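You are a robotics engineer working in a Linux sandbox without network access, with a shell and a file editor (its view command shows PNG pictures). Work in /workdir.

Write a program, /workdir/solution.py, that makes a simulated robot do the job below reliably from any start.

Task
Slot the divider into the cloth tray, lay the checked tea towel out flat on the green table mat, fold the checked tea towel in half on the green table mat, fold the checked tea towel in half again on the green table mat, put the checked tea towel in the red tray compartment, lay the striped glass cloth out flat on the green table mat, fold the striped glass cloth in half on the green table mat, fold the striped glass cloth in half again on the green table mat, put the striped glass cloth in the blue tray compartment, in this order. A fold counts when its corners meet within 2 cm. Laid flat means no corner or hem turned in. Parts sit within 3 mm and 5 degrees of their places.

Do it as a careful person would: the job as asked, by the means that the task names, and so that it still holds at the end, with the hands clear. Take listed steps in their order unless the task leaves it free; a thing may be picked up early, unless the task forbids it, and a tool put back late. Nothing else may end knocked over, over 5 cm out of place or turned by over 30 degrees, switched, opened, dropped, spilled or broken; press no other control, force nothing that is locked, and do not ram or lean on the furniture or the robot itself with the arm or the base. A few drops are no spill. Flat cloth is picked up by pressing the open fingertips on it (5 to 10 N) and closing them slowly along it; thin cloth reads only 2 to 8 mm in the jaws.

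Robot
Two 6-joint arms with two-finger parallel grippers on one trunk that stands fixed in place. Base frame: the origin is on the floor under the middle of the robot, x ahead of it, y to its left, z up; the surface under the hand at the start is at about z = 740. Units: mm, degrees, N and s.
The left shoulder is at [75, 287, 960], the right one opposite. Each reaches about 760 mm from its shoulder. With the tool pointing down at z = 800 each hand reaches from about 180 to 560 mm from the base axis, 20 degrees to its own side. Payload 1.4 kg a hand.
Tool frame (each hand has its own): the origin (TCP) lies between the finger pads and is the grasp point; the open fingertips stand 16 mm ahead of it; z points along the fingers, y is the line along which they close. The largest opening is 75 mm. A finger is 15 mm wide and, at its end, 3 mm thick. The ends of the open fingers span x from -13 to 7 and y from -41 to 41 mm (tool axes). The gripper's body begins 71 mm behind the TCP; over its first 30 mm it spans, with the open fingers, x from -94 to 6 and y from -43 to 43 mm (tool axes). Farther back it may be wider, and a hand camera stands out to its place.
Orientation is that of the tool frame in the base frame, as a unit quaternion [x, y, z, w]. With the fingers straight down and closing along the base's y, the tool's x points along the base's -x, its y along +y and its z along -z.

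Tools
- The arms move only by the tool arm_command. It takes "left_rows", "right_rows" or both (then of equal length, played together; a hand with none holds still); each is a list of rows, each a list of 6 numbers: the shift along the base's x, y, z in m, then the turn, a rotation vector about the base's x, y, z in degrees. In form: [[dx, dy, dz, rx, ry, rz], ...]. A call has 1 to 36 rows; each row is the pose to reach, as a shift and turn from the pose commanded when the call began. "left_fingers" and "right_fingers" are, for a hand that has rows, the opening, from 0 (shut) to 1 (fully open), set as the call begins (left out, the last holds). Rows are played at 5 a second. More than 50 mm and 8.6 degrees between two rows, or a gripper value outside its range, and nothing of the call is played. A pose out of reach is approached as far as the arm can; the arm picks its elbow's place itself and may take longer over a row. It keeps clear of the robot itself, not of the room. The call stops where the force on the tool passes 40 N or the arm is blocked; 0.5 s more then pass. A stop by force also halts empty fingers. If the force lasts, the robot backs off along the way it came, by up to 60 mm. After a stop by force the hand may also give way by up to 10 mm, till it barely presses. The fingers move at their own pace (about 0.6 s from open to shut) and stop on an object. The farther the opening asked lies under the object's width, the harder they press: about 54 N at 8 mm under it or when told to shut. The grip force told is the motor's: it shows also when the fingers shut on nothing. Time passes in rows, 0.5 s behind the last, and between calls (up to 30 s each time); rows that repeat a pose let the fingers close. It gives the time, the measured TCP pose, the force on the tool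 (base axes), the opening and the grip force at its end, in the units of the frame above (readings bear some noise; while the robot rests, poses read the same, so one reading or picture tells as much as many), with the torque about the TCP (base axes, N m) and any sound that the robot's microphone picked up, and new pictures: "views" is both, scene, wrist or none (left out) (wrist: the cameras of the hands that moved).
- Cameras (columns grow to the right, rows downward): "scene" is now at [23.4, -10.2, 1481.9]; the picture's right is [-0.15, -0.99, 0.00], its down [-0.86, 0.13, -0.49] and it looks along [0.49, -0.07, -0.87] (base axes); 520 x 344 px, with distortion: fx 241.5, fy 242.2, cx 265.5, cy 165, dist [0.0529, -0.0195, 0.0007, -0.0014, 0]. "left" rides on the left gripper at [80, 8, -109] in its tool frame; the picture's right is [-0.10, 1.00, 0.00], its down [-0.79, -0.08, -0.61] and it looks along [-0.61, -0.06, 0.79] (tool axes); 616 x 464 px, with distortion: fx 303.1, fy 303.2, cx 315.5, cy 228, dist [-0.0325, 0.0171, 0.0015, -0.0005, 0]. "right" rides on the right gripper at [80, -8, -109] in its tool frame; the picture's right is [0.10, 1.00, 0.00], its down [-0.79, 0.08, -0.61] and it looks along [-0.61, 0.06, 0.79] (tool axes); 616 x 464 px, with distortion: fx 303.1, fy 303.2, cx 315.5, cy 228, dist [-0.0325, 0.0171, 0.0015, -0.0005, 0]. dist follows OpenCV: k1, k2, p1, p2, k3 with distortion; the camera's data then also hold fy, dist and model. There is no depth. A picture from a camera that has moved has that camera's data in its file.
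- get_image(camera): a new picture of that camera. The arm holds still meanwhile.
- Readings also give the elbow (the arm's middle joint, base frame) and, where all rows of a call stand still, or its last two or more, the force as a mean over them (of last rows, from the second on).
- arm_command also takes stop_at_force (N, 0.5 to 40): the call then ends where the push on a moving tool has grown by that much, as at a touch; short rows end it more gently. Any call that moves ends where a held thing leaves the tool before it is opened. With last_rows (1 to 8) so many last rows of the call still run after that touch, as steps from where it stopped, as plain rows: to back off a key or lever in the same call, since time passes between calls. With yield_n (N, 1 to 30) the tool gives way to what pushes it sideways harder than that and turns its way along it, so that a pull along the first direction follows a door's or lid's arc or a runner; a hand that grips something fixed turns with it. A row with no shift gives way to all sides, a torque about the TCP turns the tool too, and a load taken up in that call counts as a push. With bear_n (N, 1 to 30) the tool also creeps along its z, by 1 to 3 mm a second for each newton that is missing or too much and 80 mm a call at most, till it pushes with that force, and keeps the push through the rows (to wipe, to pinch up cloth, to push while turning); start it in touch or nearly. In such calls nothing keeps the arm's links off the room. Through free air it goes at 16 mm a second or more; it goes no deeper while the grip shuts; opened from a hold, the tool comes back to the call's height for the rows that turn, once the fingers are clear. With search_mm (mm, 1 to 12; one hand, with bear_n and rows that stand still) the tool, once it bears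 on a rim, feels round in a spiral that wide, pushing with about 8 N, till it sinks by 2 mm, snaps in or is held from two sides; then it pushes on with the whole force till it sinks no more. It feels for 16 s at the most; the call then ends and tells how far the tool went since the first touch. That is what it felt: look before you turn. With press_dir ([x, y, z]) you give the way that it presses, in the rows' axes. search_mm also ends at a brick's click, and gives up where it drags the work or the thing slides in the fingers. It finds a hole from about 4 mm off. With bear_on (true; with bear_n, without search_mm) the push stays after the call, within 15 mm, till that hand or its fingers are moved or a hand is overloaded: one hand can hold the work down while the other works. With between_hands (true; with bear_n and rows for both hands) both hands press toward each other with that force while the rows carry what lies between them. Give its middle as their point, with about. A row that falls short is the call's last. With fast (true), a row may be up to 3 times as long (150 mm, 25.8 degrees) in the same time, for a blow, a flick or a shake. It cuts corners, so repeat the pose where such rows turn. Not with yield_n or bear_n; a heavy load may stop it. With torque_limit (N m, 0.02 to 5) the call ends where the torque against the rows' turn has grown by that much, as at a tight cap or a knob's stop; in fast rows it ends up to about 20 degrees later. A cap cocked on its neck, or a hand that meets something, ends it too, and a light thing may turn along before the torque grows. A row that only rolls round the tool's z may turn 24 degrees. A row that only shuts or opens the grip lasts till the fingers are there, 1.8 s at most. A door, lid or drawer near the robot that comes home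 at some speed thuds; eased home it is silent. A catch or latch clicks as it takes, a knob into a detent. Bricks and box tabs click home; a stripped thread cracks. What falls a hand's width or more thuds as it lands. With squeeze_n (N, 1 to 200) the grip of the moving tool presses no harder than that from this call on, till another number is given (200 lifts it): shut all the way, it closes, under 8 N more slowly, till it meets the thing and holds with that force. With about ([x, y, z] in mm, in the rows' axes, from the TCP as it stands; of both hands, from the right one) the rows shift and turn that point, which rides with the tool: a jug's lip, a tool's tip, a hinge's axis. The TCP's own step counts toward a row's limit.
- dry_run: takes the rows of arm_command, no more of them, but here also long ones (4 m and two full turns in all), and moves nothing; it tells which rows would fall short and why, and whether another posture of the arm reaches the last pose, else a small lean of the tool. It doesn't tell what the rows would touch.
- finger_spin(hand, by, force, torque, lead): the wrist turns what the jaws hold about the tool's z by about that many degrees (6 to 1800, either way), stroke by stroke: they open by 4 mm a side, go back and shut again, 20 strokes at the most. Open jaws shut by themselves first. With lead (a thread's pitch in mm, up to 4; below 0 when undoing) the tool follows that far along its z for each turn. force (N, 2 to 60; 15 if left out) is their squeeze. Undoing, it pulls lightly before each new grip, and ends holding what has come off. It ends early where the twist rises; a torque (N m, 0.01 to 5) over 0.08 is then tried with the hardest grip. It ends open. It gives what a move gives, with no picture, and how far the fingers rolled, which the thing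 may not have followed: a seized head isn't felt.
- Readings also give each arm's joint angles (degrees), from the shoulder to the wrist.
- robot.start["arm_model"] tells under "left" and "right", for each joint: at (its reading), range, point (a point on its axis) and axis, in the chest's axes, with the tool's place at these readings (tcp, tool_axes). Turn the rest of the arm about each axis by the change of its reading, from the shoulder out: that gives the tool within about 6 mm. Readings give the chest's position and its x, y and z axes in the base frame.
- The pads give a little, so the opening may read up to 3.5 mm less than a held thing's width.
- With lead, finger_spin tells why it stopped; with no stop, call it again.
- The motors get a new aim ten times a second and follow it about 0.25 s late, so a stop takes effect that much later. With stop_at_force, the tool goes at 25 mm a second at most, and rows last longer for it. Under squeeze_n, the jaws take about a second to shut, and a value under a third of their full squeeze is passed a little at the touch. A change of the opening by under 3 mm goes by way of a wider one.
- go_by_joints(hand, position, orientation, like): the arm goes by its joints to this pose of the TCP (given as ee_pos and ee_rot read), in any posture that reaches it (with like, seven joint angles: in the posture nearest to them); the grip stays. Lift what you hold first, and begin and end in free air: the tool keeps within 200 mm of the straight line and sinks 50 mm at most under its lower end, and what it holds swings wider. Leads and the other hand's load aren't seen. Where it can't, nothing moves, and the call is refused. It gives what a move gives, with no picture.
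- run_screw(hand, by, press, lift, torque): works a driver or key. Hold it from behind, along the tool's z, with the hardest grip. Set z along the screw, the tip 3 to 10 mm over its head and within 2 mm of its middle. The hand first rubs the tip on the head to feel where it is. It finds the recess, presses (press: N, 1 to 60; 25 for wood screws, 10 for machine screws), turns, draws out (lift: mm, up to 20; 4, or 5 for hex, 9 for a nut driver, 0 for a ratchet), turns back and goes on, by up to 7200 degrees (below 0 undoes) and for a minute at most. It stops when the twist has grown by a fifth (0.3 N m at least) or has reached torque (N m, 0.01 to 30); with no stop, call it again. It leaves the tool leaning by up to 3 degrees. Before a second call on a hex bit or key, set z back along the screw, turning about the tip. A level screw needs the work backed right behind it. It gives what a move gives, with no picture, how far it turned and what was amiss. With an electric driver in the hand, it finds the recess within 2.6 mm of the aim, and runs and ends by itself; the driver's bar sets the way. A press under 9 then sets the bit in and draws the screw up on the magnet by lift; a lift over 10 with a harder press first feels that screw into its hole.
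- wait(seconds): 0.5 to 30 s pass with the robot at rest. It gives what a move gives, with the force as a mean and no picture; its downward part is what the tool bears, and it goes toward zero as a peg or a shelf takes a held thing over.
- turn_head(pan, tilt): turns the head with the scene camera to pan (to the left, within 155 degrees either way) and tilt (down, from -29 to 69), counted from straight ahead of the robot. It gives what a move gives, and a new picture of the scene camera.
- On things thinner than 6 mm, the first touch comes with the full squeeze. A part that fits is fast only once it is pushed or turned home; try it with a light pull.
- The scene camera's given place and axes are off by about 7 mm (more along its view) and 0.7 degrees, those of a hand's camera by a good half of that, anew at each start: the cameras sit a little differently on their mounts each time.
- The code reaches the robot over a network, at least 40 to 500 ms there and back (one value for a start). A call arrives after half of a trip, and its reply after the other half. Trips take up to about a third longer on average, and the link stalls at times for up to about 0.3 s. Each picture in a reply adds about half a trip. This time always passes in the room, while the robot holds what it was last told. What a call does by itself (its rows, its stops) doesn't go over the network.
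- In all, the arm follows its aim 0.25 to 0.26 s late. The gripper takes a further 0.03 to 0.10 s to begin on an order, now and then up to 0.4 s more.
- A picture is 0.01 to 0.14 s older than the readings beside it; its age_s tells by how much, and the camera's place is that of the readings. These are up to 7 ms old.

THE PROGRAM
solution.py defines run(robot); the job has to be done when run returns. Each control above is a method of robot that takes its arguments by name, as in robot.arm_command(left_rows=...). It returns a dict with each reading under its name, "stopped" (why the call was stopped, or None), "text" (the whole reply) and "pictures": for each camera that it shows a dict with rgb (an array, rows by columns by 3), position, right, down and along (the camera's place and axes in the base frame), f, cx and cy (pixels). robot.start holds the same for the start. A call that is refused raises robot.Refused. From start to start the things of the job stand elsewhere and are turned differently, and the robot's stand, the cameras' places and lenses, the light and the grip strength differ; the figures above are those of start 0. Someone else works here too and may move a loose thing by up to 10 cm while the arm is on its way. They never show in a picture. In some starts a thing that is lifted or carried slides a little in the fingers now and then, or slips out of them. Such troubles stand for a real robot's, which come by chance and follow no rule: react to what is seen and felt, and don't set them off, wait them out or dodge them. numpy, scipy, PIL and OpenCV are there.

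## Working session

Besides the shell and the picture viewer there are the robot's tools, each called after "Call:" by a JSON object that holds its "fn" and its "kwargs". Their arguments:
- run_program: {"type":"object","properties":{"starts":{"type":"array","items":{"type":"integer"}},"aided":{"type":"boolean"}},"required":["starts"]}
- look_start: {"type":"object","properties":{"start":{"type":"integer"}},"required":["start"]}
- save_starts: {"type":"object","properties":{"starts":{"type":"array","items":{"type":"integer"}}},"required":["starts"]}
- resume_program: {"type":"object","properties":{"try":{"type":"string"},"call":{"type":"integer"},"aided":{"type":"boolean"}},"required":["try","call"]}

Start 0 reads:
t: 0.0
left_ee_pos: [259.4, 82.1, 990.7]
left_ee_rot: [0.001, 1.0, -0.003, -0.002]
left_contact_force: [-0.2, -0.2, -0.2]
left_wrist_torque: [0.03, -0.03, -0.04]
left_width: 75.1
left_gripper_force: 0.1
left_joint angles: [41.7, 12.0, 0.0, 88.9, 79.1, 89.7, 41.6]
left_elbow: [115.5, 249.9, 1217.5]
right_ee_pos: [342.8, -196.1, 959.0]
right_ee_rot: [0.001, 1.0, 0.002, 0.0]
right_contact_force: [-1.1, -0.2, 0.0]
right_wrist_torque: [0.0, 0.0, 0.03]
right_width: 75.1
right_gripper_force: 0.1
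right_joint angles: [17.5, 15.6, 0.0, 91.6, 72.8, 89.8, 17.7]
right_elbow: [144.5, -273.2, 1213.0]
chest position: [-0.0, 0.1, 960.1]
chest axes: [[1.0, 0.0, 0.0], [0.0, 1.0, 0.0], [0.0, 0.0, 1.0]]
head pan, tilt: [-8.4, 60.5]
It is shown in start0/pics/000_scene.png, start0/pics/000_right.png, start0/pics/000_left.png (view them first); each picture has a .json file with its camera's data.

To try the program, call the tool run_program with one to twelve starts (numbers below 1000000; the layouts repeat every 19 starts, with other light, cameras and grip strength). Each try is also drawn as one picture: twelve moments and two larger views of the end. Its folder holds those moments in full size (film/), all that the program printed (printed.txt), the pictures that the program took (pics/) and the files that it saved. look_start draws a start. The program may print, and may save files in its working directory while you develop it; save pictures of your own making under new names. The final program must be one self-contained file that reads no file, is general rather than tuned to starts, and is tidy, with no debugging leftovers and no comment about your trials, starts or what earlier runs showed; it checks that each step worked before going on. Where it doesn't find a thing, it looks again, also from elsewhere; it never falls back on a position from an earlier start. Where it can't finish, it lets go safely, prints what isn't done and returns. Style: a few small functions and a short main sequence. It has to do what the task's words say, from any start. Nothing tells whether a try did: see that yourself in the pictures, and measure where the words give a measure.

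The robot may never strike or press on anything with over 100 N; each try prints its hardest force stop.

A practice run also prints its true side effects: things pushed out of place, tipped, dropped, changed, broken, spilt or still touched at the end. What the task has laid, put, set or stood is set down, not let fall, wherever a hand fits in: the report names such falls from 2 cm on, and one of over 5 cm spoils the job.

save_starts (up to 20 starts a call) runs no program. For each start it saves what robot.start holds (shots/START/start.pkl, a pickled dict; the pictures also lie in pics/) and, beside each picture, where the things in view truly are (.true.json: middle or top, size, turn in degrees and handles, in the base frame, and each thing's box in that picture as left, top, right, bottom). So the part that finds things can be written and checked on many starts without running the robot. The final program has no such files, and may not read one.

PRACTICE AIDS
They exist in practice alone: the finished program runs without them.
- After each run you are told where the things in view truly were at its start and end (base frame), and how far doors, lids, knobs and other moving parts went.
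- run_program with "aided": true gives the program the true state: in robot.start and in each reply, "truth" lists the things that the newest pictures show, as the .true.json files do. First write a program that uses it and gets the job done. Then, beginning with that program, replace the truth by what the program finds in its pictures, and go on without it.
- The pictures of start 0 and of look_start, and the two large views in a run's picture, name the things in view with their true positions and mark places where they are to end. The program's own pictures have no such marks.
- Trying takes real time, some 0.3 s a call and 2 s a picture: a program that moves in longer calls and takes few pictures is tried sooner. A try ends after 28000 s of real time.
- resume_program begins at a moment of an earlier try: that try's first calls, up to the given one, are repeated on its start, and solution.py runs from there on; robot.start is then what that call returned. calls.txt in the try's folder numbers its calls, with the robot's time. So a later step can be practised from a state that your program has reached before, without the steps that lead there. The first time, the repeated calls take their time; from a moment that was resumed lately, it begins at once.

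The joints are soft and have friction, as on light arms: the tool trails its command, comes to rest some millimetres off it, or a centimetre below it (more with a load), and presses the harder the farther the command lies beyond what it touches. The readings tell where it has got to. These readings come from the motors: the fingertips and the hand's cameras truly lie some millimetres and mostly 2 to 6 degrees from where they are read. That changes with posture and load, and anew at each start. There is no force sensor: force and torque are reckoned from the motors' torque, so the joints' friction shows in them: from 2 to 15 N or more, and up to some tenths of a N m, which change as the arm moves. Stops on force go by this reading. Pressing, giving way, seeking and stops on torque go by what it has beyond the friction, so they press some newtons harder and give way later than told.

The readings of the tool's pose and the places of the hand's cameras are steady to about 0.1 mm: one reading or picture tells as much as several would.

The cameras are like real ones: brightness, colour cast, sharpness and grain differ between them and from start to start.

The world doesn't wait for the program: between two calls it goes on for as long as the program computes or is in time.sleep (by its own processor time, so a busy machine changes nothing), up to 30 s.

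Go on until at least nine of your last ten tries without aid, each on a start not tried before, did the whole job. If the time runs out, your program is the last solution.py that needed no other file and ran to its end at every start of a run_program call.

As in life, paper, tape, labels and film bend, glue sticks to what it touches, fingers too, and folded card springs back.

```bash
cd /workdir; ls -laR . | head -50; cat start0/pics/*.json; nproc; free -g; python3 -c "import numpy, scipy, cv2, PIL; print(numpy.__version__, scipy.__version__, cv2.__version__, PIL.__version__)"; python3 --version; pip list 2>/dev/null
```

```text
.:
total 16
drwxr-xr-x  4 agent agent 4096 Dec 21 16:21 .
drwxr-xr-x 22 root  root  4096 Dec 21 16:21 ..
drwxr-xr-x  2 agent agent 4096 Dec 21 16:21 pics
drwxr-xr-x  3 agent agent 4096 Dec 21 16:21 start0

./pics:
total 8
drwxr-xr-x 2 agent agent 4096 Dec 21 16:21 .
drwxr-xr-x 4 agent agent 4096 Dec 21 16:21 ..

./start0:
total 12
drwxr-xr-x 3 agent agent 4096 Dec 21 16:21 .
drwxr-xr-x 4 agent agent 4096 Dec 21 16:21 ..
drwxr-xr-x 2 agent agent 4096 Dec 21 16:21 pics

./start0/pics:
total 940
drwxr-xr-x 2 agent agent   4096 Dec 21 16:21 .
drwxr-xr-x 3 agent agent   4096 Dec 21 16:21 ..
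-rw-r--r-- 1 agent agent    274 Jan  1  1970 000_left.json
-rw-r--r-- 1 agent agent 348778 Jan  1  1970 000_left.png
-rw-r--r-- 1 agent agent    275 Jan  1  1970 000_right.json
-rw-r--r-- 1 agent agent 340622 Jan  1  1970 000_right.png
-rw-r--r-- 1 agent agent    270 Jan  1  1970 000_scene.json
-rw-r--r-- 1 agent agent 242163 Jan  1  1970 000_scene.png
{"position": [180.2, 90.2, 1100.9], "right": [0.1008, 0.9949, -0.004], "down": [0.789, -0.0776, 0.6096], "along": [0.6061, -0.0646, -0.7927], "f": 303.1, "cx": 315.5, "cy": 228.0, "fy": 303.2, "dist": [-0.0325, 0.0171, 0.0015, -0.0005, 0], "model": "radial", "age_s": 0.032}{"position": [261.6, -202.5, 1068.7], "right": [-0.0933, 0.9956, 0.004], "down": [0.7875, 0.0713, 0.6122], "along": [0.6093, 0.0603, -0.7906], "f": 303.1, "cx": 315.5, "cy": 228.0, "fy": 303.2, "dist": [-0.0325, 0.0171, 0.0015, -0.0005, 0], "model": "radial", "age_s": 0.021}{"position": [23.4, -10.2, 1481.9], "right": [-0.1459, -0.9893, 0.0], "down": [-0.8607, 0.127, -0.493], "along": [0.4878, -0.072, -0.87], "f": 241.5, "cx": 265.5, "cy": 165.0, "fy": 242.2, "dist": [0.0529, -0.0195, 0.0007, -0.0014, 0], "model": "radial", "age_s": 0.027}2
               total        used        free      shared  buff/cache   available
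Mem:               3           0           3           0           0           3
Swap:              0           0           0
2.3.5 1.16.1 4.12.0 12.3.0
Python 3.13.15
```

View /workdir/start0/pics/000_scene.png

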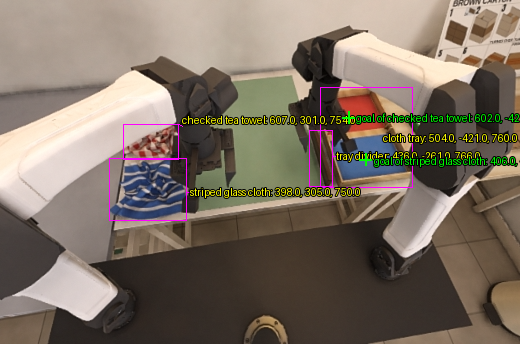

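View /workdir/start0/pics/000_right.png

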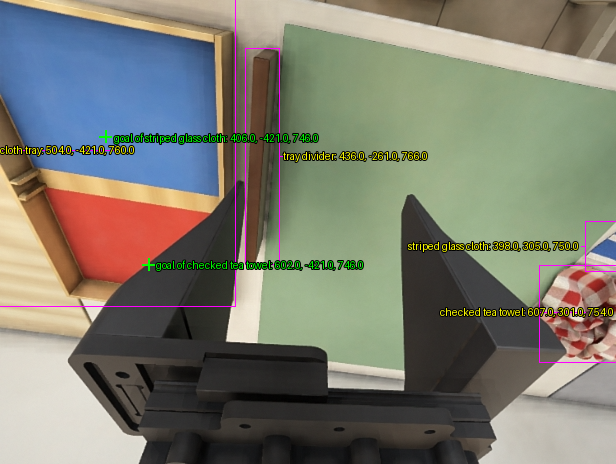

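View /workdir/start0/pics/000_left.png

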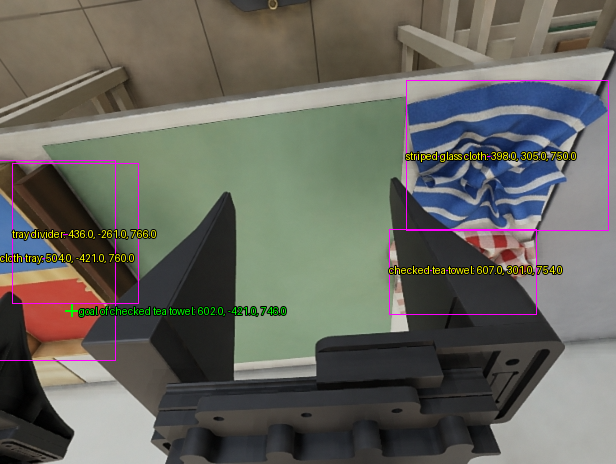

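Call:
{"fn": "save_starts", "kwargs": {"starts": [0,1,2,3,4,5,6,7,8,9,10,11,12,13,14,15,16,17,18]}}

```text
shots/0: start.pkl, pics/000_scene.true.json, pics/000_right.true.json, pics/000_left.true.json
shots/1: start.pkl, pics/000_scene.true.json, pics/000_right.true.json, pics/000_left.true.json
shots/2: start.pkl, pics/000_scene.true.json, pics/000_right.true.json, pics/000_left.true.json
shots/3: start.pkl, pics/000_scene.true.json, pics/000_right.true.json, pics/000_left.true.json
shots/4: start.pkl, pics/000_scene.true.json, pics/000_right.true.json, pics/000_left.true.json
shots/5: start.pkl, pics/000_scene.true.json, pics/000_right.true.json, pics/000_left.true.json
shots/6: start.pkl, pics/000_scene.true.json, pics/000_right.true.json, pics/000_left.true.json
shots/7: start.pkl, pics/000_scene.true.json, pics/000_right.true.json, pics/000_left.true.json
shots/8: start.pkl, pics/000_scene.true.json, pics/000_right.true.json, pics/000_left.true.json
shots/9: start.pkl, pics/000_scene.true.json, pics/000_right.true.json, pics/000_left.true.json
shots/10: start.pkl, pics/000_scene.true.json, pics/000_right.true.json, pics/000_left.true.json
shots/11: start.pkl, pics/000_scene.true.json, pics/000_right.true.json, pics/000_left.true.json
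shots/12: start.pkl, pics/000_scene.true.json, pics/000_right.true.json, pics/000_left.true.json
shots/13: start.pkl, pics/000_scene.true.json, pics/000_right.true.json, pics/000_left.true.json
shots/14: start.pkl, pics/000_scene.true.json, pics/000_right.true.json, pics/000_left.true.json
shots/15: start.pkl, pics/000_scene.true.json, pics/000_right.true.json, pics/000_left.true.json
shots/16: start.pkl, pics/000_scene.true.json, pics/000_right.true.json, pics/000_left.true.json
shots/17: start.pkl, pics/000_scene.true.json, pics/000_right.true.json, pics/000_left.true.json
shots/18: start.pkl, pics/000_scene.true.json, pics/000_right.true.json, pics/000_left.true.json
```

Call:
{"fn": "look_start", "kwargs": {"start": 1}}

```text
t: 0.0
left_ee_pos: [319.8, 90.7, 958.6]
left_ee_rot: [0.001, 1.0, 0.004, -0.005]
left_contact_force: [0.4, -0.2, -0.4]
left_wrist_torque: [0.03, -0.02, 0.0]
left_width: 75.1
left_gripper_force: 0.1
left_joint angles: [34.6, 22.2, 0.0, 82.9, 75.6, 90.1, 34.5]
left_elbow: [156.6, 232.5, 1204.9]
right_ee_pos: [362.5, -215.7, 958.8]
right_ee_rot: [0.0, 1.0, 0.003, 0.0]
right_contact_force: [-0.8, -0.3, -1.1]
right_wrist_torque: [0.03, 0.01, 0.0]
right_width: 74.9
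right_gripper_force: 0.1
right_joint angles: [13.6, 18.6, 0.0, 87.6, 73.7, 89.7, 13.6]
right_elbow: [160.7, -277.4, 1208.1]
chest position: [-0.1, 0.0, 959.9]
chest axes: [[1.0, 0.0, 0.0], [0.0, 1.0, 0.0], [0.0, 0.0, 1.0]]
head pan, tilt: [-6.0, 59.3]
pictures: runs/002_start1/pics/000_scene.png, runs/002_start1/pics/000_right.png, runs/002_start1/pics/000_left.png
```

```bash
cd /workdir; cat shots/0/pics/000_scene.true.json; echo; python3 -c "
import pickle,json
d=pickle.load(open('shots/0/start.pkl','rb'))
for k,v in d.items():
    if k=='pictures':
        for c,p in v.items(): print(c,{a:(b if a!='rgb' else b.shape) for a,b in p.items()})
    else: print(k,':',v)
"
for i in $(seq 0 18); do python3 -c "
import json
d=json.load(open('shots/$i/pics/000_scene.true.json'))
print($i, json.dumps(d)[:1500])
"; done | head -5
```

```text
{"time_s": 0.0, "things": [{"name": "cloth tray", "centre": [504.0, -421.0, 760.0], "size": [250.0, 390.0, 40.0], "yaw": -90.0, "tilt": 0, "foot_top_z": [740.0, 780.0], "box": [320, 87, 412, 187]}, {"name": "tray divider", "centre": [436.0, -261.0, 766.0], "size": [236.0, 14.0, 52.0], "yaw": 0.0, "tilt": 0, "foot_top_z": [740.0, 792.0], "box": [309, 130, 332, 186]}, {"name": "checked tea towel", "centre": [607.0, 301.0, 754.0], "corners": [[545.0, 413.0, 738.0], [505.0, 185.0, 748.0], [717.0, 207.0, 741.0], [669.0, 407.0, 747.0]], "top_z": 785.0, "box": [123, 124, 178, 159]}, {"name": "green table mat", "top": [575.0, -30.0, 741.0], "size": [440.0, 560.0], "yaw": -90.0}, {"name": "red tray compartment", "top": [602.0, -421.0, 746.0], "size": [234.0, 176.0], "yaw": -90.0}, {"name": "striped glass cloth", "centre": [398.0, 305.0, 750.0], "corners": [[340.0, 432.0, 741.0], [304.0, 191.0, 741.0], [492.0, 191.0, 743.0], [501.0, 406.0, 745.0]],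 "top_z": 782.0, "box": [109, 158, 186, 220]}, {"name": "blue tray compartment", "top": [406.0, -421.0, 746.0], "size": [234.0, 176.0], "yaw": -90.0}]}
stopped : None
text : t: 0.0
left_ee_pos: [259.4, 82.1, 990.7]
left_ee_rot: [0.001, 1.0, -0.003, -0.002]
left_contact_force: [-0.2, -0.2, -0.2]
left_wrist_torque: [0.03, -0.03, -0.04]
left_width: 75.1
left_gripper_force: 0.1
left_joint angles: [41.7, 12.0, 0.0, 88.9, 79.1, 89.7, 41.6]
left_elbow: [115.5, 249.9, 1217.5]
right_ee_pos: [342.8, -196.1, 959.0]
right_ee_rot: [0.001, 1.0, 0.002, 0.0]
right_contact_force: [-1.1, -0.2, 0.0]
right_wrist_torque: [0.0, 0.0, 0.03]
right_width: 75.1
right_gripper_force: 0.1
right_joint angles: [17.5, 15.6, 0.0, 91.6, 72.8, 89.8, 17.7]
right_elbow: [144.5, -273.2, 1213.0]
chest position: [-0.0, 0.1, 960.1]
chest axes: [[1.0, 0.0, 0.0], [0.0, 1.0, 0.0], [0.0, 0.0, 1.0]]
head pan, tilt: [-8.4, 60.5]
t : 0.0
left_ee_pos : [259.4, 82.1, 990.7]
left_ee_rot : [0.001, 1.0, -0.003, -0.002]
left_contact_force : [-0.2, -0.2, -0.2]
left_wrist_torque : [0.03, -0.03, -0.04]
left_width : 75.1
left_gripper_force : 0.1
left_joint angles : [41.7, 12.0, 0.0, 88.9, 79.1, 89.7, 41.6]
left_elbow : [115.5, 249.9, 1217.5]
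right_ee_pos : [342.8, -196.1, 959.0]
right_ee_rot : [0.001, 1.0, 0.002, 0.0]
right_contact_force : [-1.1, -0.2, 0.0]
right_wrist_torque : [0.0, 0.0, 0.03]
right_width : 75.1
right_gripper_force : 0.1
right_joint angles : [17.5, 15.6, 0.0, 91.6, 72.8, 89.8, 17.7]
right_elbow : [144.5, -273.2, 1213.0]
chest position : [-0.0, 0.1, 960.1]
chest axes : [[1.0, 0.0, 0.0], [0.0, 1.0, 0.0], [0.0, 0.0, 1.0]]
head pan, tilt : [-8.4, 60.5]
scene {'position': array([  23.4,  -10.2, 1481.9]), 'right': array([-0.1459, -0.9893,  0.    ]), 'down': array([-0.8607,  0.127 , -0.493 ]), 'along': array([ 0.4878, -0.072 , -0.87  ]), 'f': 241.5, 'cx': 265.5, 'cy': 165.0, 'fy': 242.2, 'dist': array([ 0.0529, -0.0195,  0.0007, -0.0014,  0.    ]), 'model': 'radial', 'age_s': 0.027, 'rgb': (344, 520, 3)}
right {'position': array([ 261.6, -202.5, 1068.7]), 'right': array([-0.0933,  0.9956,  0.004 ]), 'down': array([0.7875, 0.0713, 0.6122]), 'along': array([ 0.6093,  0.0603, -0.7906]), 'f': 303.1, 'cx': 315.5, 'cy': 228.0, 'fy': 303.2, 'dist': array([-0.0325,  0.0171,  0.0015, -0.0005,  0.    ]), 'model': 'radial', 'age_s': 0.021, 'rgb': (464, 616, 3)}
left {'position': array([ 180.2,   90.2, 1100.9]), 'right': array([ 0.1008,  0.9949, -0.004 ]), 'down': array([ 0.789 , -0.0776,  0.6096]), 'along': array([ 0.6061, -0.0646, -0.7927]), 'f': 303.1, 'cx': 315.5, 'cy': 228.0, 'fy': 303.2, 'dist': array([-0.0325,  0.0171,  0.0015, -0.0005,  0.    ]), 'model': 'radial', 'age_s': 0.032, 'rgb': (464, 616, 3)}
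arm_model : {'left': {'at': [41.67, 11.96, 0.0, 88.95, 79.06, 89.65, 41.59], 'range': [[-148.0, 173.0], [-88.0, 118.0], [0.0, 0.0], [2.0, 175.0], [-88.0, 88.0], [2.0, 178.0], [-118.0, 118.0]], 'point': [[60.0, 300.0, -40.9], [74.9, 286.7, 0.0], [74.9, 286.7, 0.0], [115.8, 250.3, 258.3], [304.0, 82.8, 270.8], [333.5, 56.6, 196.8], [303.9, 82.6, 161.5]], 'axis': [[0.0, 0.0, -1.0], [0.6648, 0.747, 0.0], [0.0, 0.0, 0.0], [0.6648, 0.747, 0.0], [0.6648, 0.747, 0.0], [0.747, -0.6648, 0.0006], [0.0036, 0.0049, 1.0]], 'slides': [False, False, False, False, False, False, False], 'tcp': [259.4, 82.1, 30.7], 'tool_axes': [[-1.0, 0.0014, 0.0036], [0.0014, 1.0, -0.0049], [-0.0036, -0.0049, -1.0]]}, 'right': {'at': [17.54, 15.6, 0.0, 91.59, 72.78, 89.84, 17.65], 'range': [[-148.0, 173.0], [-88.0, 118.0], [0.0, 0.0], [2.0, 175.0], [-88.0, 88.0], [2.0, 178.0], [-118.0, 118.0]], 'point': [[60.0, -300.0, -40.9], [79.1, -293.9, 0.0], [79.1, -293.9, 0.0], [146.7, -272.6, 254.3], [386.8, -196.7, 239.2], [424.5, -184.8, 165.2], [386.9, -196.6, 129.9]], 'axis': [[0.0, 0.0, 1.0], [-0.3014, 0.9535, 0.0], [0.0, 0.0, 0.0], [-0.3014, 0.9535, 0.0], [-0.3014, 0.9535, 0.0], [-0.9535, -0.3014, -0.0005], [-0.0003, 0.0028, -1.0]], 'slides': [False, False, False, False, False, False, False], 'tcp': [342.8, -196.1, -1.1], 'tool_axes': [[-1.0, 0.0019, 0.0003], [0.0019, 1.0, 0.0028], [-0.0003, 0.0028, -1.0]]}}
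0 {"time_s": 0.0, "things": [{"name": "cloth tray", "centre": [504.0, -421.0, 760.0], "size": [250.0, 390.0, 40.0], "yaw": -90.0, "tilt": 0, "foot_top_z": [740.0, 780.0], "box": [320, 87, 412, 187]}, {"name": "tray divider", "centre": [436.0, -261.0, 766.0], "size": [236.0, 14.0, 52.0], "yaw": 0.0, "tilt": 0, "foot_top_z": [740.0, 792.0], "box": [309, 130, 332, 186]}, {"name": "checked tea towel", "centre": [607.0, 301.0, 754.0], "corners": [[545.0, 413.0, 738.0], [505.0, 185.0, 748.0], [717.0, 207.0, 741.0], [669.0, 407.0, 747.0]], "top_z": 785.0, "box": [123, 124, 178, 159]}, {"name": "green table mat", "top": [575.0, -30.0, 741.0], "size": [440.0, 560.0], "yaw": -90.0}, {"name": "red tray compartment", "top": [602.0, -421.0, 746.0], "size": [234.0, 176.0], "yaw": -90.0}, {"name": "striped glass cloth", "centre": [398.0, 305.0, 750.0], "corners": [[340.0, 432.0, 741.0], [304.0, 191.0, 741.0], [492.0, 191.0, 743.0], [501.0, 406.0, 745.0]], "top_z": 782.0, "box": [109, 158, 186, 220]}, {"name": "blue tray compartment", "top": [406.0, -421.0, 746.0], "size": [234.0, 176.0], "yaw": -90.0}]}
1 {"time_s": 0.0, "things": [{"name": "cloth tray", "centre": [502.0, -422.0, 760.0], "size": [250.0, 390.0, 40.0], "yaw": -91.0, "tilt": 0, "foot_top_z": [740.0, 780.0], "box": [323, 105, 408, 198]}, {"name": "tray divider", "centre": [465.0, -266.0, 766.0], "size": [236.0, 14.0, 52.0], "yaw": -3.0, "tilt": 0, "foot_top_z": [740.0, 792.0], "box": [317, 129, 333, 190]}, {"name": "checked tea towel", "centre": [607.0, 301.0, 754.0], "corners": [[545.0, 413.0, 738.0], [505.0, 185.0, 748.0], [717.0, 207.0, 741.0], [669.0, 407.0, 747.0]], "top_z": 785.0, "box": [143, 127, 199, 166]}, {"name": "green table mat", "top": [575.0, -30.0, 741.0], "size": [440.0, 560.0], "yaw": -90.0}, {"name": "red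 tray compartment", "top": [600.0, -423.0, 746.0], "size": [234.0, 176.0], "yaw": -91.0}, {"name": "striped glass cloth", "centre": [398.0, 305.0, 750.0], "corners": [[340.0, 432.0, 741.0], [304.0, 191.0, 741.0], [492.0, 191.0, 743.0], [501.0, 406.0, 745.0]], "top_z": 782.0, "box": [129, 166, 201, 222]}, {"name": "blue tray compartment", "top": [404.0, -420.0, 746.0], "size": [234.0, 176.0], "yaw": -91.0}]}
2 {"time_s": 0.0, "things": [{"name": "cloth tray", "centre": [505.0, -430.0, 760.0], "size": [250.0, 390.0, 40.0], "yaw": -90.0, "tilt": 0, "foot_top_z": [740.0, 780.0], "box": [322, 100, 436, 207]}, {"name": "tray divider", "centre": [456.0, -264.0, 766.0], "size": [236.0, 14.0, 52.0], "yaw": 2.0, "tilt": 0, "foot_top_z": [740.0, 792.0], "box": [316, 131, 341, 199]}, {"name": "checked tea towel", "centre": [607.0, 301.0, 754.0], "corners": [[545.0, 413.0, 738.0], [505.0, 185.0, 748.0], [717.0, 207.0, 741.0], [669.0, 407.0, 747.0]], "top_z": 785.0, "box": [123, 118, 195, 169]}, {"name": "green table mat", "top": [575.0, -30.0, 741.0], "size": [440.0, 560.0], "yaw": -90.0}, {"name": "red tray compartment", "top": [603.0, -430.0, 746.0], "size": [234.0, 176.0], "yaw": -90.0}, {"name": "striped glass cloth", "centre": [398.0, 305.0, 750.0], "corners": [[340.0, 432.0, 741.0], [304.0, 191.0, 741.0], [492.0, 191.0, 743.0], [501.0, 406.0, 745.0]], "top_z": 782.0, "box": [104, 172, 190, 233]}, {"name": "blue tray compartment", "top": [407.0, -430.0, 746.0], "size": [234.0, 176.0], "yaw": -90.0}, {"name": "lemon curd jar", "centre": [385.0, -660.0, 766.0], "size": [48.0, 48.0, 52.0], "yaw": -90.0, "tilt": 0, "foot_top_z": [740.0, 792.0], "box": [447, 161, 466, 181]}, {"name": "plum jam jar", "centre": [375.0, -755.0, 766.0], "size": [48.0, 48.0, 52.0], "yaw": -90.0, "tilt": 0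, "foot_top_z": [740.0, 792.0], "box": [477, 168, 499, 181]}, {"name": "shortbread box", "centre": [505.0, -660.
3 {"time_s": 0.0, "things": [{"name": "cloth tray", "centre": [505.0, -430.0, 760.0], "size": [250.0, 390.0, 40.0], "yaw": -90.0, "tilt": 0, "foot_top_z": [740.0, 780.0], "box": [331, 124, 446, 231]}, {"name": "tray divider", "centre": [501.0, -266.0, 766.0], "size": [236.0, 14.0, 52.0], "yaw": -2.0, "tilt": 0, "foot_top_z": [740.0, 792.0], "box": [324, 141, 343, 208]}, {"name": "checked tea towel", "centre": [607.0, 301.0, 754.0], "corners": [[545.0, 413.0, 738.0], [505.0, 185.0, 748.0], [717.0, 207.0, 741.0], [669.0, 407.0, 747.0]], "top_z": 785.0, "box": [142, 155, 192, 182]}, {"name": "green table mat", "top": [575.0, -30.0, 741.0], "size": [440.0, 560.0], "yaw": -90.0}, {"name": "red tray compartment", "top": [603.0, -430.0, 746.0], "size": [234.0, 176.0], "yaw": -90.0}, {"name": "striped glass cloth", "centre": [398.0, 305.0, 750.0], "corners": [[340.0, 432.0, 741.0], [304.0, 191.0, 741.0], [492.0, 191.0, 743.0], [501.0, 406.0, 745.0]], "top_z": 782.0, "box": [108, 183, 191, 247]}, {"name": "blue tray compartment", "top": [407.0, -430.0, 746.0], "size": [234.0, 176.0], "yaw": -90.0}, {"name": "lemon curd jar", "centre": [385.0, -660.0, 766.0], "size": [48.0, 48.0, 52.0], "yaw": -90.0, "tilt": 0, "foot_top_z": [740.0, 792.0], "box": [463, 188, 478, 209]}, {"name": "plum jam jar", "centre": [375.0, -755.0, 766.0], "size": [48.0, 48.0, 52.0], "yaw": -90.0, "tilt": 0, "foot_top_z": [740.0, 792.0]}, {"name": "shortbread box", "centre": [505.0, -660.0, 756.0], "size": [75.0, 48
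4 {"time_s": 0.0, "things": [{"name": "cloth tray", "centre": [499.0, -427.0, 760.0], "size": [250.0, 390.0, 40.0], "yaw": -89.0, "tilt": 0, "foot_top_z": [740.0, 780.0], "box": [320, 107, 428, 207]}, {"name": "tray divider", "centre": [570.0, -261.0, 766.0], "size": [236.0, 14.0, 52.0], "yaw": -1.0, "tilt": 0, "foot_top_z": [740.0, 792.0], "box": [309, 111, 328, 168]}, {"name": "checked tea towel", "centre": [607.0, 301.0, 754.0], "corners": [[545.0, 413.0, 738.0], [504.0, 185.0, 748.0], [717.0, 208.0, 741.0], [669.0, 408.0, 747.0]], "top_z": 785.0, "box": [136, 123, 180, 167]}, {"name": "green table mat", "top": [575.0, -30.0, 741.0], "size": [440.0, 560.0], "yaw": -90.0}, {"name": "red tray compartment", "top": [597.0, -425.0, 746.0], "size": [234.0, 176.0], "yaw": -89.0}, {"name": "striped glass cloth", "centre": [397.0, 305.0, 750.0], "corners": [[340.0, 432.0, 741.0], [304.0, 191.0, 741.0], [492.0, 191.0, 743.0], [501.0, 406.0, 745.0]], "top_z": 782.0, "box": [119, 167, 199, 226]}, {"name": "blue tray compartment", "top": [401.0, -428.0, 746.0], "size": [234.0, 176.0], "yaw": -89.0}, {"name": "lemon curd jar", "centre": [385.0, -660.0, 766.0], "size": [48.0, 48.0, 52.0], "yaw": -90.0, "tilt": 0, "foot_top_z": [740.0, 792.0], "box": [433, 163, 457, 182]}, {"name": "plum jam jar", "centre": [375.0, -755.0, 766.0], "size": [48.0, 48.0, 52.0], "yaw": -90.0, "tilt": 0, "foot_top_z": [740.0, 792.0], "box": [461, 163, 482, 183]}, {"name": "shortbread box", "centre": [505.0, -660Exception ignored on flushing sys.stdout:
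BrokenPipeError: [Errno 32] Broken pipe
Exception ignored on flushing sys.stdout:
BrokenPipeError: [Errno 32] Broken pipe
Exception ignored on flushing sys.stdout:
BrokenPipeError: [Errno 32] Broken pipe
Exception ignored on flushing sys.stdout:
BrokenPipeError: [Errno 32] Broken pipe
Exception ignored on flushing sys.stdout:
BrokenPipeError: [Errno 32] Broken pipe
Exception ignored on flushing sys.stdout:
BrokenPipeError: [Errno 32] Broken pipe
Exception ignored on flushing sys.stdout:
BrokenPipeError: [Errno 32] Broken pipe
Exception ignored on flushing sys.stdout:
BrokenPipeError: [Errno 32] Broken pipe
Exception ignored on flushing sys.stdout:
BrokenPipeError: [Errno 32] Broken pipe
Exception ignored on flushing sys.stdout:
BrokenPipeError: [Errno 32] Broken pipe
Exception ignored on flushing sys.stdout:
BrokenPipeError: [Errno 32] Broken pipe
Exception ignored on flushing sys.stdout:
BrokenPipeError: [Errno 32] Broken pipe
Exception ignored on flushing sys.stdout:
BrokenPipeError: [Errno 32] Broken pipe
Exception ignored on flushing sys.stdout:
BrokenPipeError: [Errno 32] Broken pipe
```

```bash
cd /workdir; python3 -c "
import pickle,numpy as np
from PIL import Image
ims=[pickle.load(open(f'shots/{i}/start.pkl','rb'))['pictures']['scene']['rgb'] for i in range(19)]
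ims.append(np.zeros_like(ims[0]))
a=np.vstack([np.hstack(ims[r*4:r*4+4]) for r in range(5)])
Image.fromarray(a).save('all_scene.png')
"
```

```text
(no output)
```

View /workdir/all_scene.png

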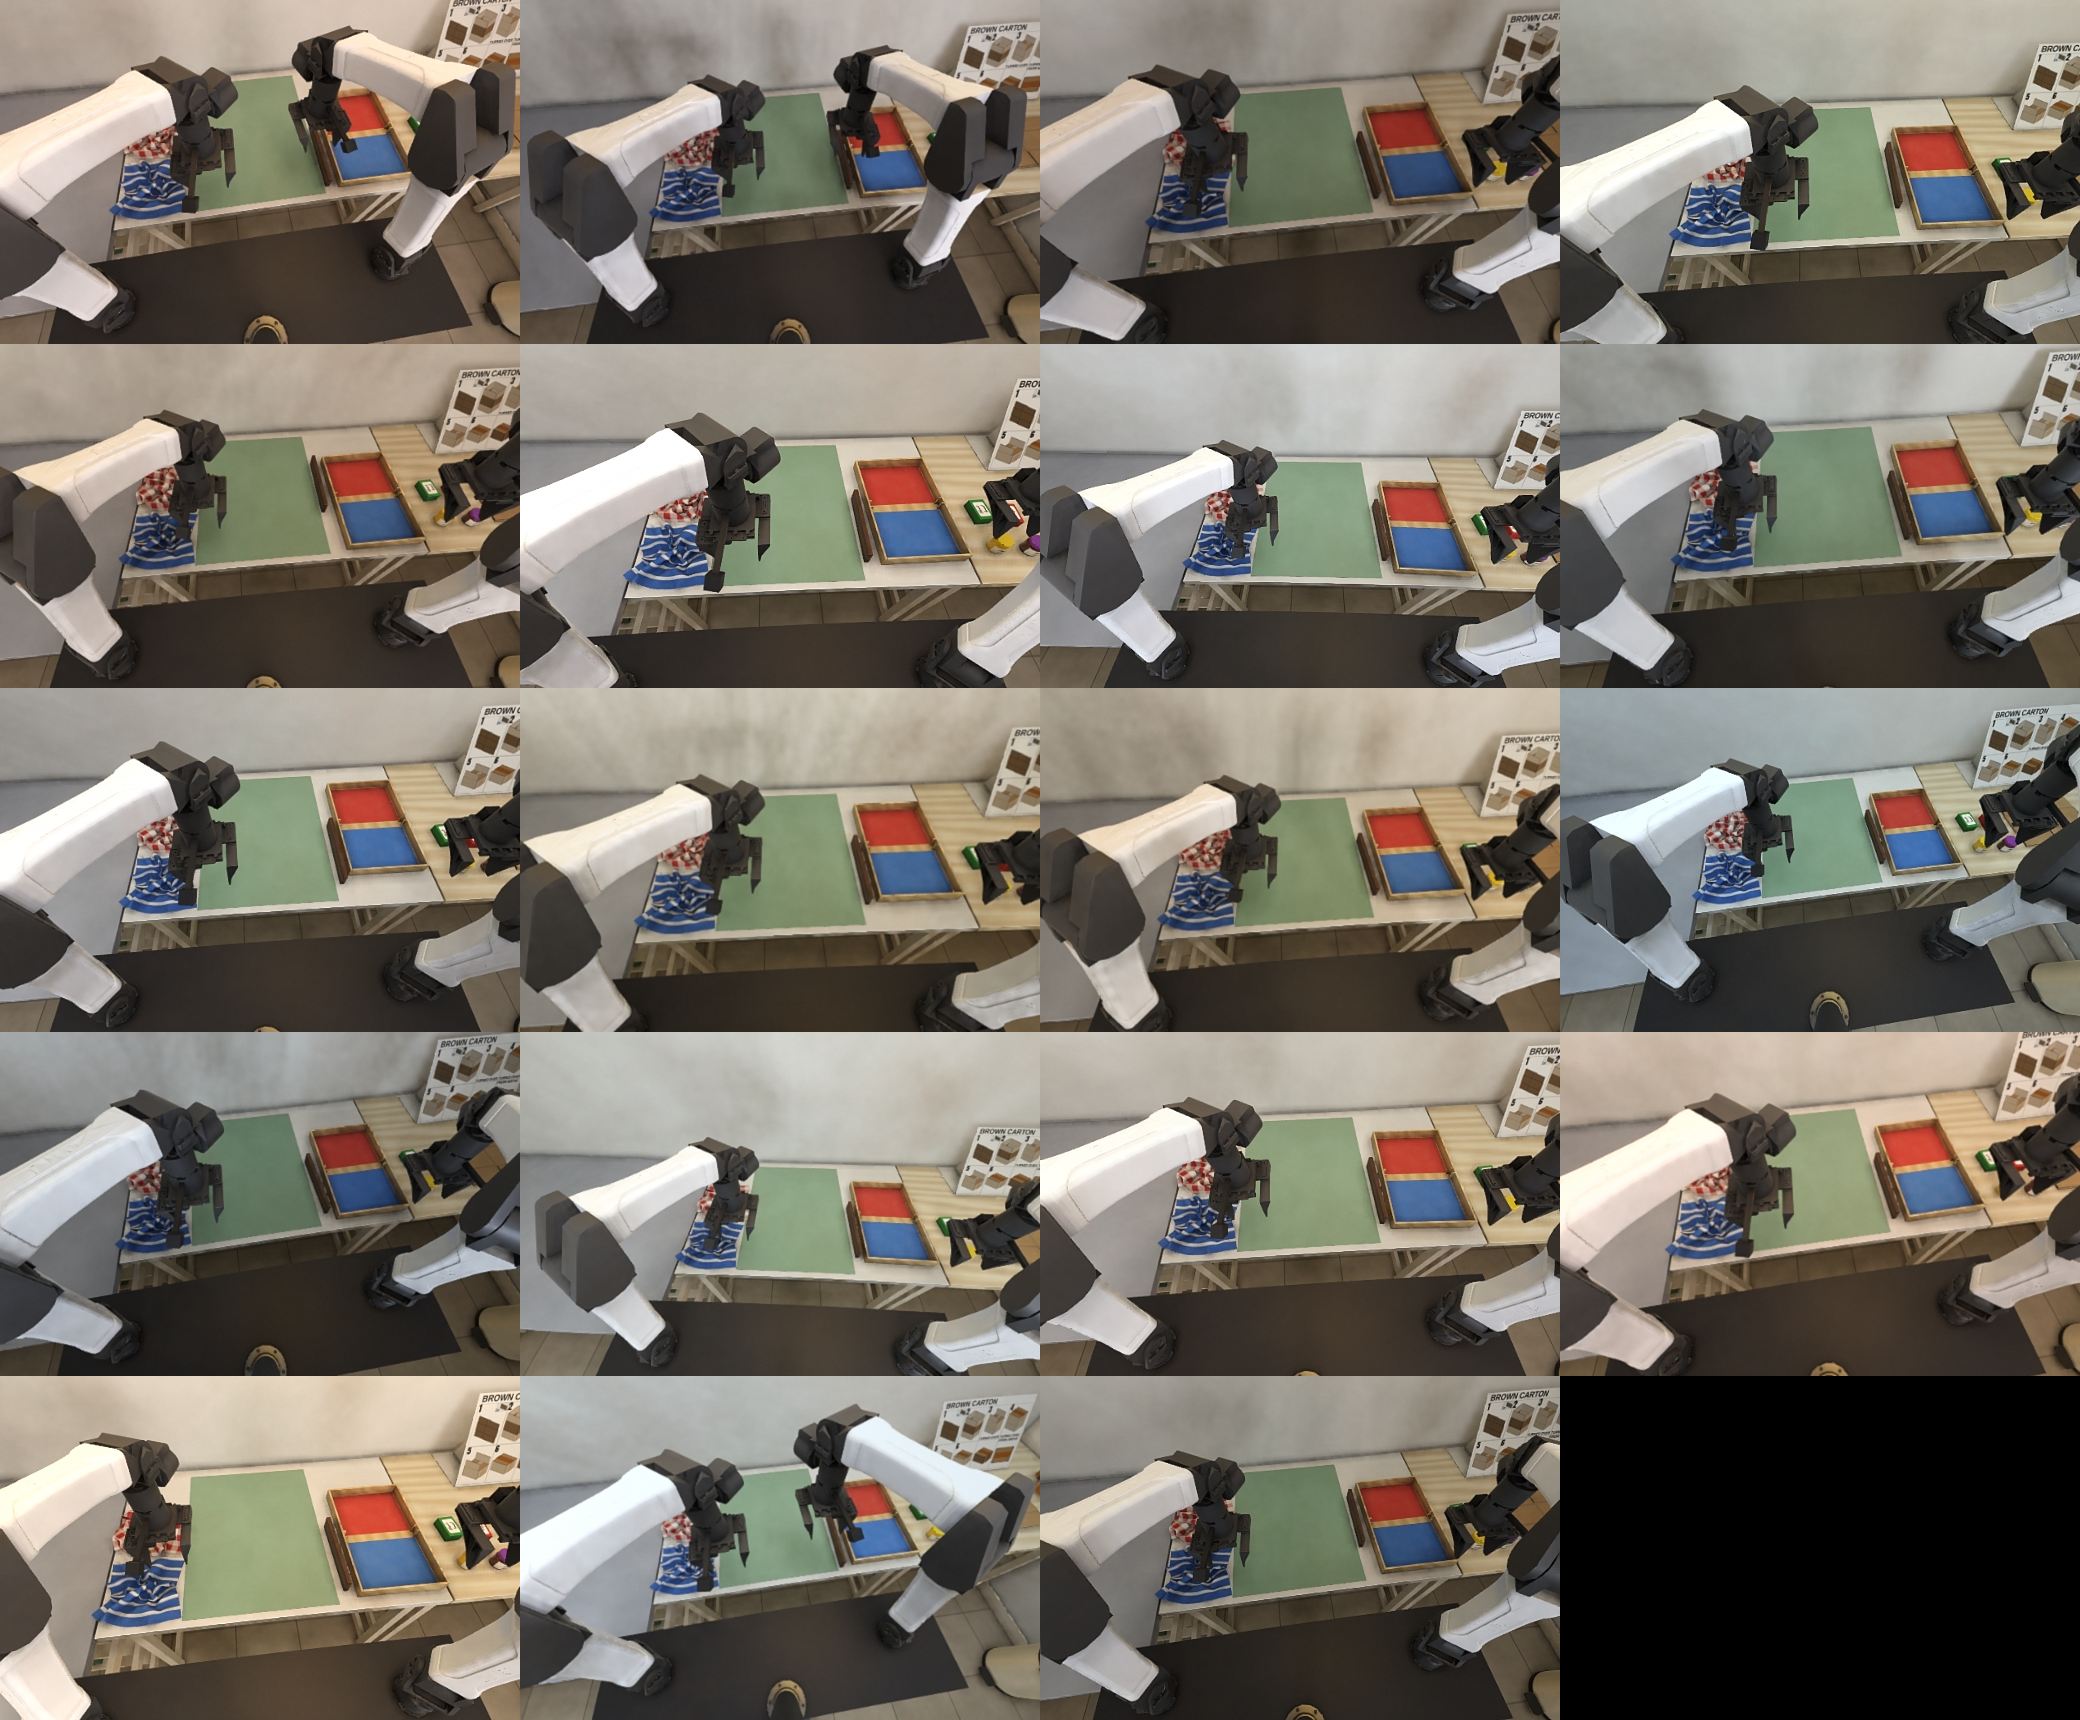

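```bash
cd /workdir; cat > tab.py <<'E'
import json,pickle,glob
for i in range(19):
    th={}
    for f in glob.glob(f'shots/{i}/pics/*.true.json'):
        for t in json.load(open(f))['things']: th[t['name']]=t
    s=pickle.load(open(f'shots/{i}/start.pkl','rb'))
    print(i,'tray',th['cloth tray']['centre'][:2],th['cloth tray']['yaw'],'div',th['tray divider']['centre'][:2],th['tray divider']['yaw'],'mat',th['green table mat']['top'],th['green table mat']['yaw'],'tw',th['checked tea towel']['centre'],'gc',th['striped glass cloth']['centre'],'L',s['left_ee_pos'],'R',s['right_ee_pos'],s['right_ee_rot'], 'chest',s['chest position'])
    if i==2:
        for k,v in th.items(): print('   ',k,{a:b for a,b in v.items() if a not in('name','box')})
E
python3 tab.py
python3 -c "
import pickle,numpy as np
from PIL import Image
for i in (0,2):
  s=pickle.load(open(f'shots/{i}/start.pkl','rb'))
  for c in s['pictures']: print(i,c,{a:b for a,b in s['pictures'][c].items() if a in('f','cx','cy','dist','position')})
s=pickle.load(open(f'shots/16/start.pkl','rb'))
Image.fromarray(s['pictures']['scene']['rgb']).resize((1560,1032),Image.BICUBIC).save('v.png')
"
```

```text
0 tray [504.0, -421.0] -90.0 div [436.0, -261.0] 0.0 mat [575.0, -30.0, 741.0] -90.0 tw [607.0, 301.0, 754.0] gc [398.0, 305.0, 750.0] L [259.4, 82.1, 990.7] R [342.8, -196.1, 959.0] [0.001, 1.0, 0.002, 0.0] chest [-0.0, 0.1, 960.1]
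1 tray [502.0, -422.0] -91.0 div [465.0, -266.0] -3.0 mat [575.0, -30.0, 741.0] -90.0 tw [607.0, 301.0, 754.0] gc [398.0, 305.0, 750.0] L [319.8, 90.7, 958.6] R [362.5, -215.7, 958.8] [0.0, 1.0, 0.003, 0.0] chest [-0.1, 0.0, 959.9]
2 tray [505.0, -430.0] -90.0 div [456.0, -264.0] 2.0 mat [575.0, -30.0, 741.0] -90.0 tw [607.0, 301.0, 754.0] gc [398.0, 305.0, 750.0] L [299.4, 147.0, 982.1] R [252.6, -470.9, 976.8] [-0.001, 1.0, -0.004, -0.003] chest [-0.1, -0.1, 960.0]
    cloth tray {'centre': [505.0, -430.0, 760.0], 'size': [250.0, 390.0, 40.0], 'yaw': -90.0, 'tilt': 0, 'foot_top_z': [740.0, 780.0]}
    tray divider {'centre': [456.0, -264.0, 766.0], 'size': [236.0, 14.0, 52.0], 'yaw': 2.0, 'tilt': 0, 'foot_top_z': [740.0, 792.0]}
    checked tea towel {'centre': [607.0, 301.0, 754.0], 'corners': [[545.0, 413.0, 738.0], [505.0, 185.0, 748.0], [717.0, 207.0, 741.0], [669.0, 407.0, 747.0]], 'top_z': 785.0}
    green table mat {'top': [575.0, -30.0, 741.0], 'size': [440.0, 560.0], 'yaw': -90.0}
    red tray compartment {'top': [603.0, -430.0, 746.0], 'size': [234.0, 176.0], 'yaw': -90.0}
    striped glass cloth {'centre': [398.0, 305.0, 750.0], 'corners': [[340.0, 432.0, 741.0], [304.0, 191.0, 741.0], [492.0, 191.0, 743.0], [501.0, 406.0, 745.0]], 'top_z': 782.0}
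    blue tray compartment {'top': [407.0, -430.0, 746.0], 'size': [234.0, 176.0], 'yaw': -90.0}
    lemon curd jar {'centre': [385.0, -660.0, 766.0], 'size': [48.0, 48.0, 52.0], 'yaw': -90.0, 'tilt': 0, 'foot_top_z': [740.0, 792.0]}
    plum jam jar {'centre': [375.0, -755.0, 766.0], 'size': [48.0, 48.0, 52.0], 'yaw': -90.0, 'tilt': 0, 'foot_top_z': [740.0, 792.0]}
    shortbread box {'centre': [505.0, -660.0, 756.0], 'size': [75.0, 48.0, 32.0], 'yaw': 3.0, 'tilt': 0, 'foot_top_z': [740.0, 772.0]}
    fudge box {'centre': [490.0, -750.0, 755.0], 'size': [70.0, 45.0, 30.0], 'yaw': -4.0, 'tilt': 0, 'foot_top_z': [740.0, 770.0]}
3 tray [505.0, -430.0] -90.0 div [501.0, -266.0] -2.0 mat [575.0, -30.0, 741.0] -90.0 tw [607.0, 301.0, 754.0] gc [398.0, 305.0, 750.0] L [261.1, 77.0, 999.6] R [255.0, -475.3, 958.3] [0.0, 1.0, -0.005, -0.001] chest [0.1, 0.0, 960.1]
4 tray [499.0, -427.0] -89.0 div [570.0, -261.0] -1.0 mat [575.0, -30.0, 741.0] -90.0 tw [607.0, 301.0, 754.0] gc [397.0, 305.0, 750.0] L [314.8, 112.9, 959.4] R [254.7, -472.6, 1021.8] [0.001, 1.0, -0.006, -0.001] chest [0.1, -0.1, 959.9]
5 tray [537.0, -426.0] -89.0 div [466.0, -266.0] -1.0 mat [575.0, -30.0, 741.0] -90.0 tw [607.0, 301.0, 754.0] gc [398.0, 305.0, 750.0] L [262.3, 77.3, 1006.3] R [316.1, -535.0, 959.5] [0.0, 1.0, -0.006, 0.0] chest [-0.0, -0.0, 959.8]
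6 tray [505.0, -422.0] -91.0 div [475.0, -267.0] 0.0 mat [575.0, -30.0, 741.0] -90.0 tw [607.0, 301.0, 754.0] gc [397.0, 305.0, 750.0] L [304.9, 132.1, 959.6] R [253.6, -468.9, 1007.2] [0.0, 1.0, -0.006, 0.001] chest [-0.1, -0.0, 960.0]
7 tray [523.0, -425.0] -89.0 div [465.0, -271.0] 2.0 mat [575.0, -30.0, 741.0] -90.0 tw [607.0, 301.0, 754.0] gc [398.0, 305.0, 750.0] L [302.8, 142.1, 959.4] R [254.4, -472.0, 958.1] [0.0, 1.0, -0.006, 0.0] chest [-0.1, 0.0, 960.0]
8 tray [573.0, -420.0] -90.0 div [467.0, -271.0] 0.0 mat [575.0, -30.0, 741.0] -90.0 tw [607.0, 301.0, 754.0] gc [398.0, 305.0, 750.0] L [255.3, 93.5, 1017.8] R [254.5, -471.4, 990.4] [0.001, 1.0, -0.007, -0.001] chest [-0.1, 0.0, 960.2]
9 tray [559.0, -422.0] -90.0 div [475.0, -267.0] 0.0 mat [575.0, -30.0, 741.0] -90.0 tw [607.0, 301.0, 754.0] gc [398.0, 305.0, 750.0] L [316.2, 105.2, 959.2] R [254.5, -471.4, 984.9] [0.001, 1.0, -0.007, 0.0] chest [0.0, 0.1, 960.1]
10 tray [544.0, -428.0] -89.0 div [487.0, -264.0] 3.0 mat [575.0, -30.0, 741.0] -90.0 tw [607.0, 301.0, 754.0] gc [398.0, 305.0, 750.0] L [318.6, 97.4, 959.5] R [255.3, -475.1, 957.8] [0.0, 1.0, -0.005, -0.002] chest [-0.0, 0.1, 960.0]
11 tray [507.0, -418.0] -91.0 div [485.0, -262.0] 2.0 mat [575.0, -30.0, 741.0] -90.0 tw [607.0, 301.0, 754.0] gc [398.0, 305.0, 750.0] L [316.5, 102.8, 959.5] R [255.4, -472.9, 1027.0] [0.003, 1.0, -0.007, 0.0] chest [-0.1, -0.2, 959.7]
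12 tray [505.0, -430.0] -90.0 div [456.0, -270.0] 3.0 mat [575.0, -30.0, 741.0] -90.0 tw [607.0, 301.0, 754.0] gc [397.0, 305.0, 750.0] L [254.5, 99.5, 1009.9] R [254.3, -472.4, 957.9] [0.001, 1.0, -0.006, 0.001] chest [-0.1, -0.1, 960.1]
13 tray [534.0, -419.0] -91.0 div [475.0, -267.0] 0.0 mat [575.0, -30.0, 741.0] -90.0 tw [607.0, 301.0, 754.0] gc [398.0, 305.0, 750.0] L [300.2, 147.3, 989.8] R [256.9, -474.6, 958.9] [0.002, 1.0, -0.005, 0.001] chest [0.1, -0.3, 960.0]
14 tray [529.0, -422.0] -92.0 div [475.0, -267.0] 0.0 mat [575.0, -30.0, 741.0] -90.0 tw [607.0, 301.0, 754.0] gc [398.0, 305.0, 750.0] L [306.9, 126.1, 962.1] R [255.8, -474.5, 958.0] [0.0, 1.0, -0.005, -0.001] chest [-0.1, 0.1, 960.1]
15 tray [518.0, -425.0] -89.0 div [455.0, -270.0] 1.0 mat [575.0, -30.0, 741.0] -90.0 tw [607.0, 301.0, 754.0] gc [398.0, 305.0, 750.0] L [257.4, 88.6, 992.9] R [254.0, -471.8, 996.8] [0.001, 1.0, -0.007, 0.0] chest [0.1, 0.0, 960.1]
16 tray [505.0, -430.0] -90.0 div [450.0, -275.0] 1.0 mat [575.0, -30.0, 741.0] -90.0 tw [607.0, 301.0, 754.0] gc [398.0, 305.0, 750.0] L [355.4, 170.1, 959.3] R [253.7, -472.8, 1014.2] [0.001, 1.0, -0.006, 0.0] chest [0.1, -0.0, 959.9]
17 tray [505.0, -430.0] -90.0 div [423.0, -267.0] -1.0 mat [575.0, -30.0, 741.0] -90.0 tw [607.0, 301.0, 754.0] gc [398.0, 305.0, 750.0] L [251.9, 101.2, 1010.2] R [296.1, -154.4, 1027.1] [0.001, 1.0, 0.002, -0.001] chest [0.0, -0.1, 960.0]
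18 tray [505.0, -430.0] -90.0 div [538.0, -266.0] -1.0 mat [575.0, -30.0, 741.0] -90.0 tw [607.0, 301.0, 754.0] gc [398.0, 305.0, 750.0] L [303.5, 140.3, 959.4] R [253.9, -475.1, 956.8] [-0.002, 1.0, -0.001, -0.005] chest [0.1, 0.1, 960.0]
0 scene {'position': array([  23.4,  -10.2, 1481.9]), 'f': 241.5, 'cx': 265.5, 'cy': 165.0, 'dist': array([ 0.0529, -0.0195,  0.0007, -0.0014,  0.    ])}
0 right {'position': array([ 261.6, -202.5, 1068.7]), 'f': 303.1, 'cx': 315.5, 'cy': 228.0, 'dist': array([-0.0325,  0.0171,  0.0015, -0.0005,  0.    ])}
0 left {'position': array([ 180.2,   90.2, 1100.9]), 'f': 303.1, 'cx': 315.5, 'cy': 228.0, 'dist': array([-0.0325,  0.0171,  0.0015, -0.0005,  0.    ])}
2 scene {'position': array([  26.3,   -6.7, 1484.4]), 'f': 254.8, 'cx': 265.5, 'cy': 165.0, 'dist': array([ 0.0529, -0.0195,  0.0007, -0.0014,  0.    ])}
2 right {'position': array([ 171.8, -479.7, 1086.9]), 'f': 303.1, 'cx': 315.5, 'cy': 228.0, 'dist': array([-0.0325,  0.0171,  0.0015, -0.0005,  0.    ])}
2 left {'position': array([ 220.2,  154.9, 1092.8]), 'f': 303.1, 'cx': 315.5, 'cy': 228.0, 'dist': array([-0.0325,  0.0171,  0.0015, -0.0005,  0.    ])}
```

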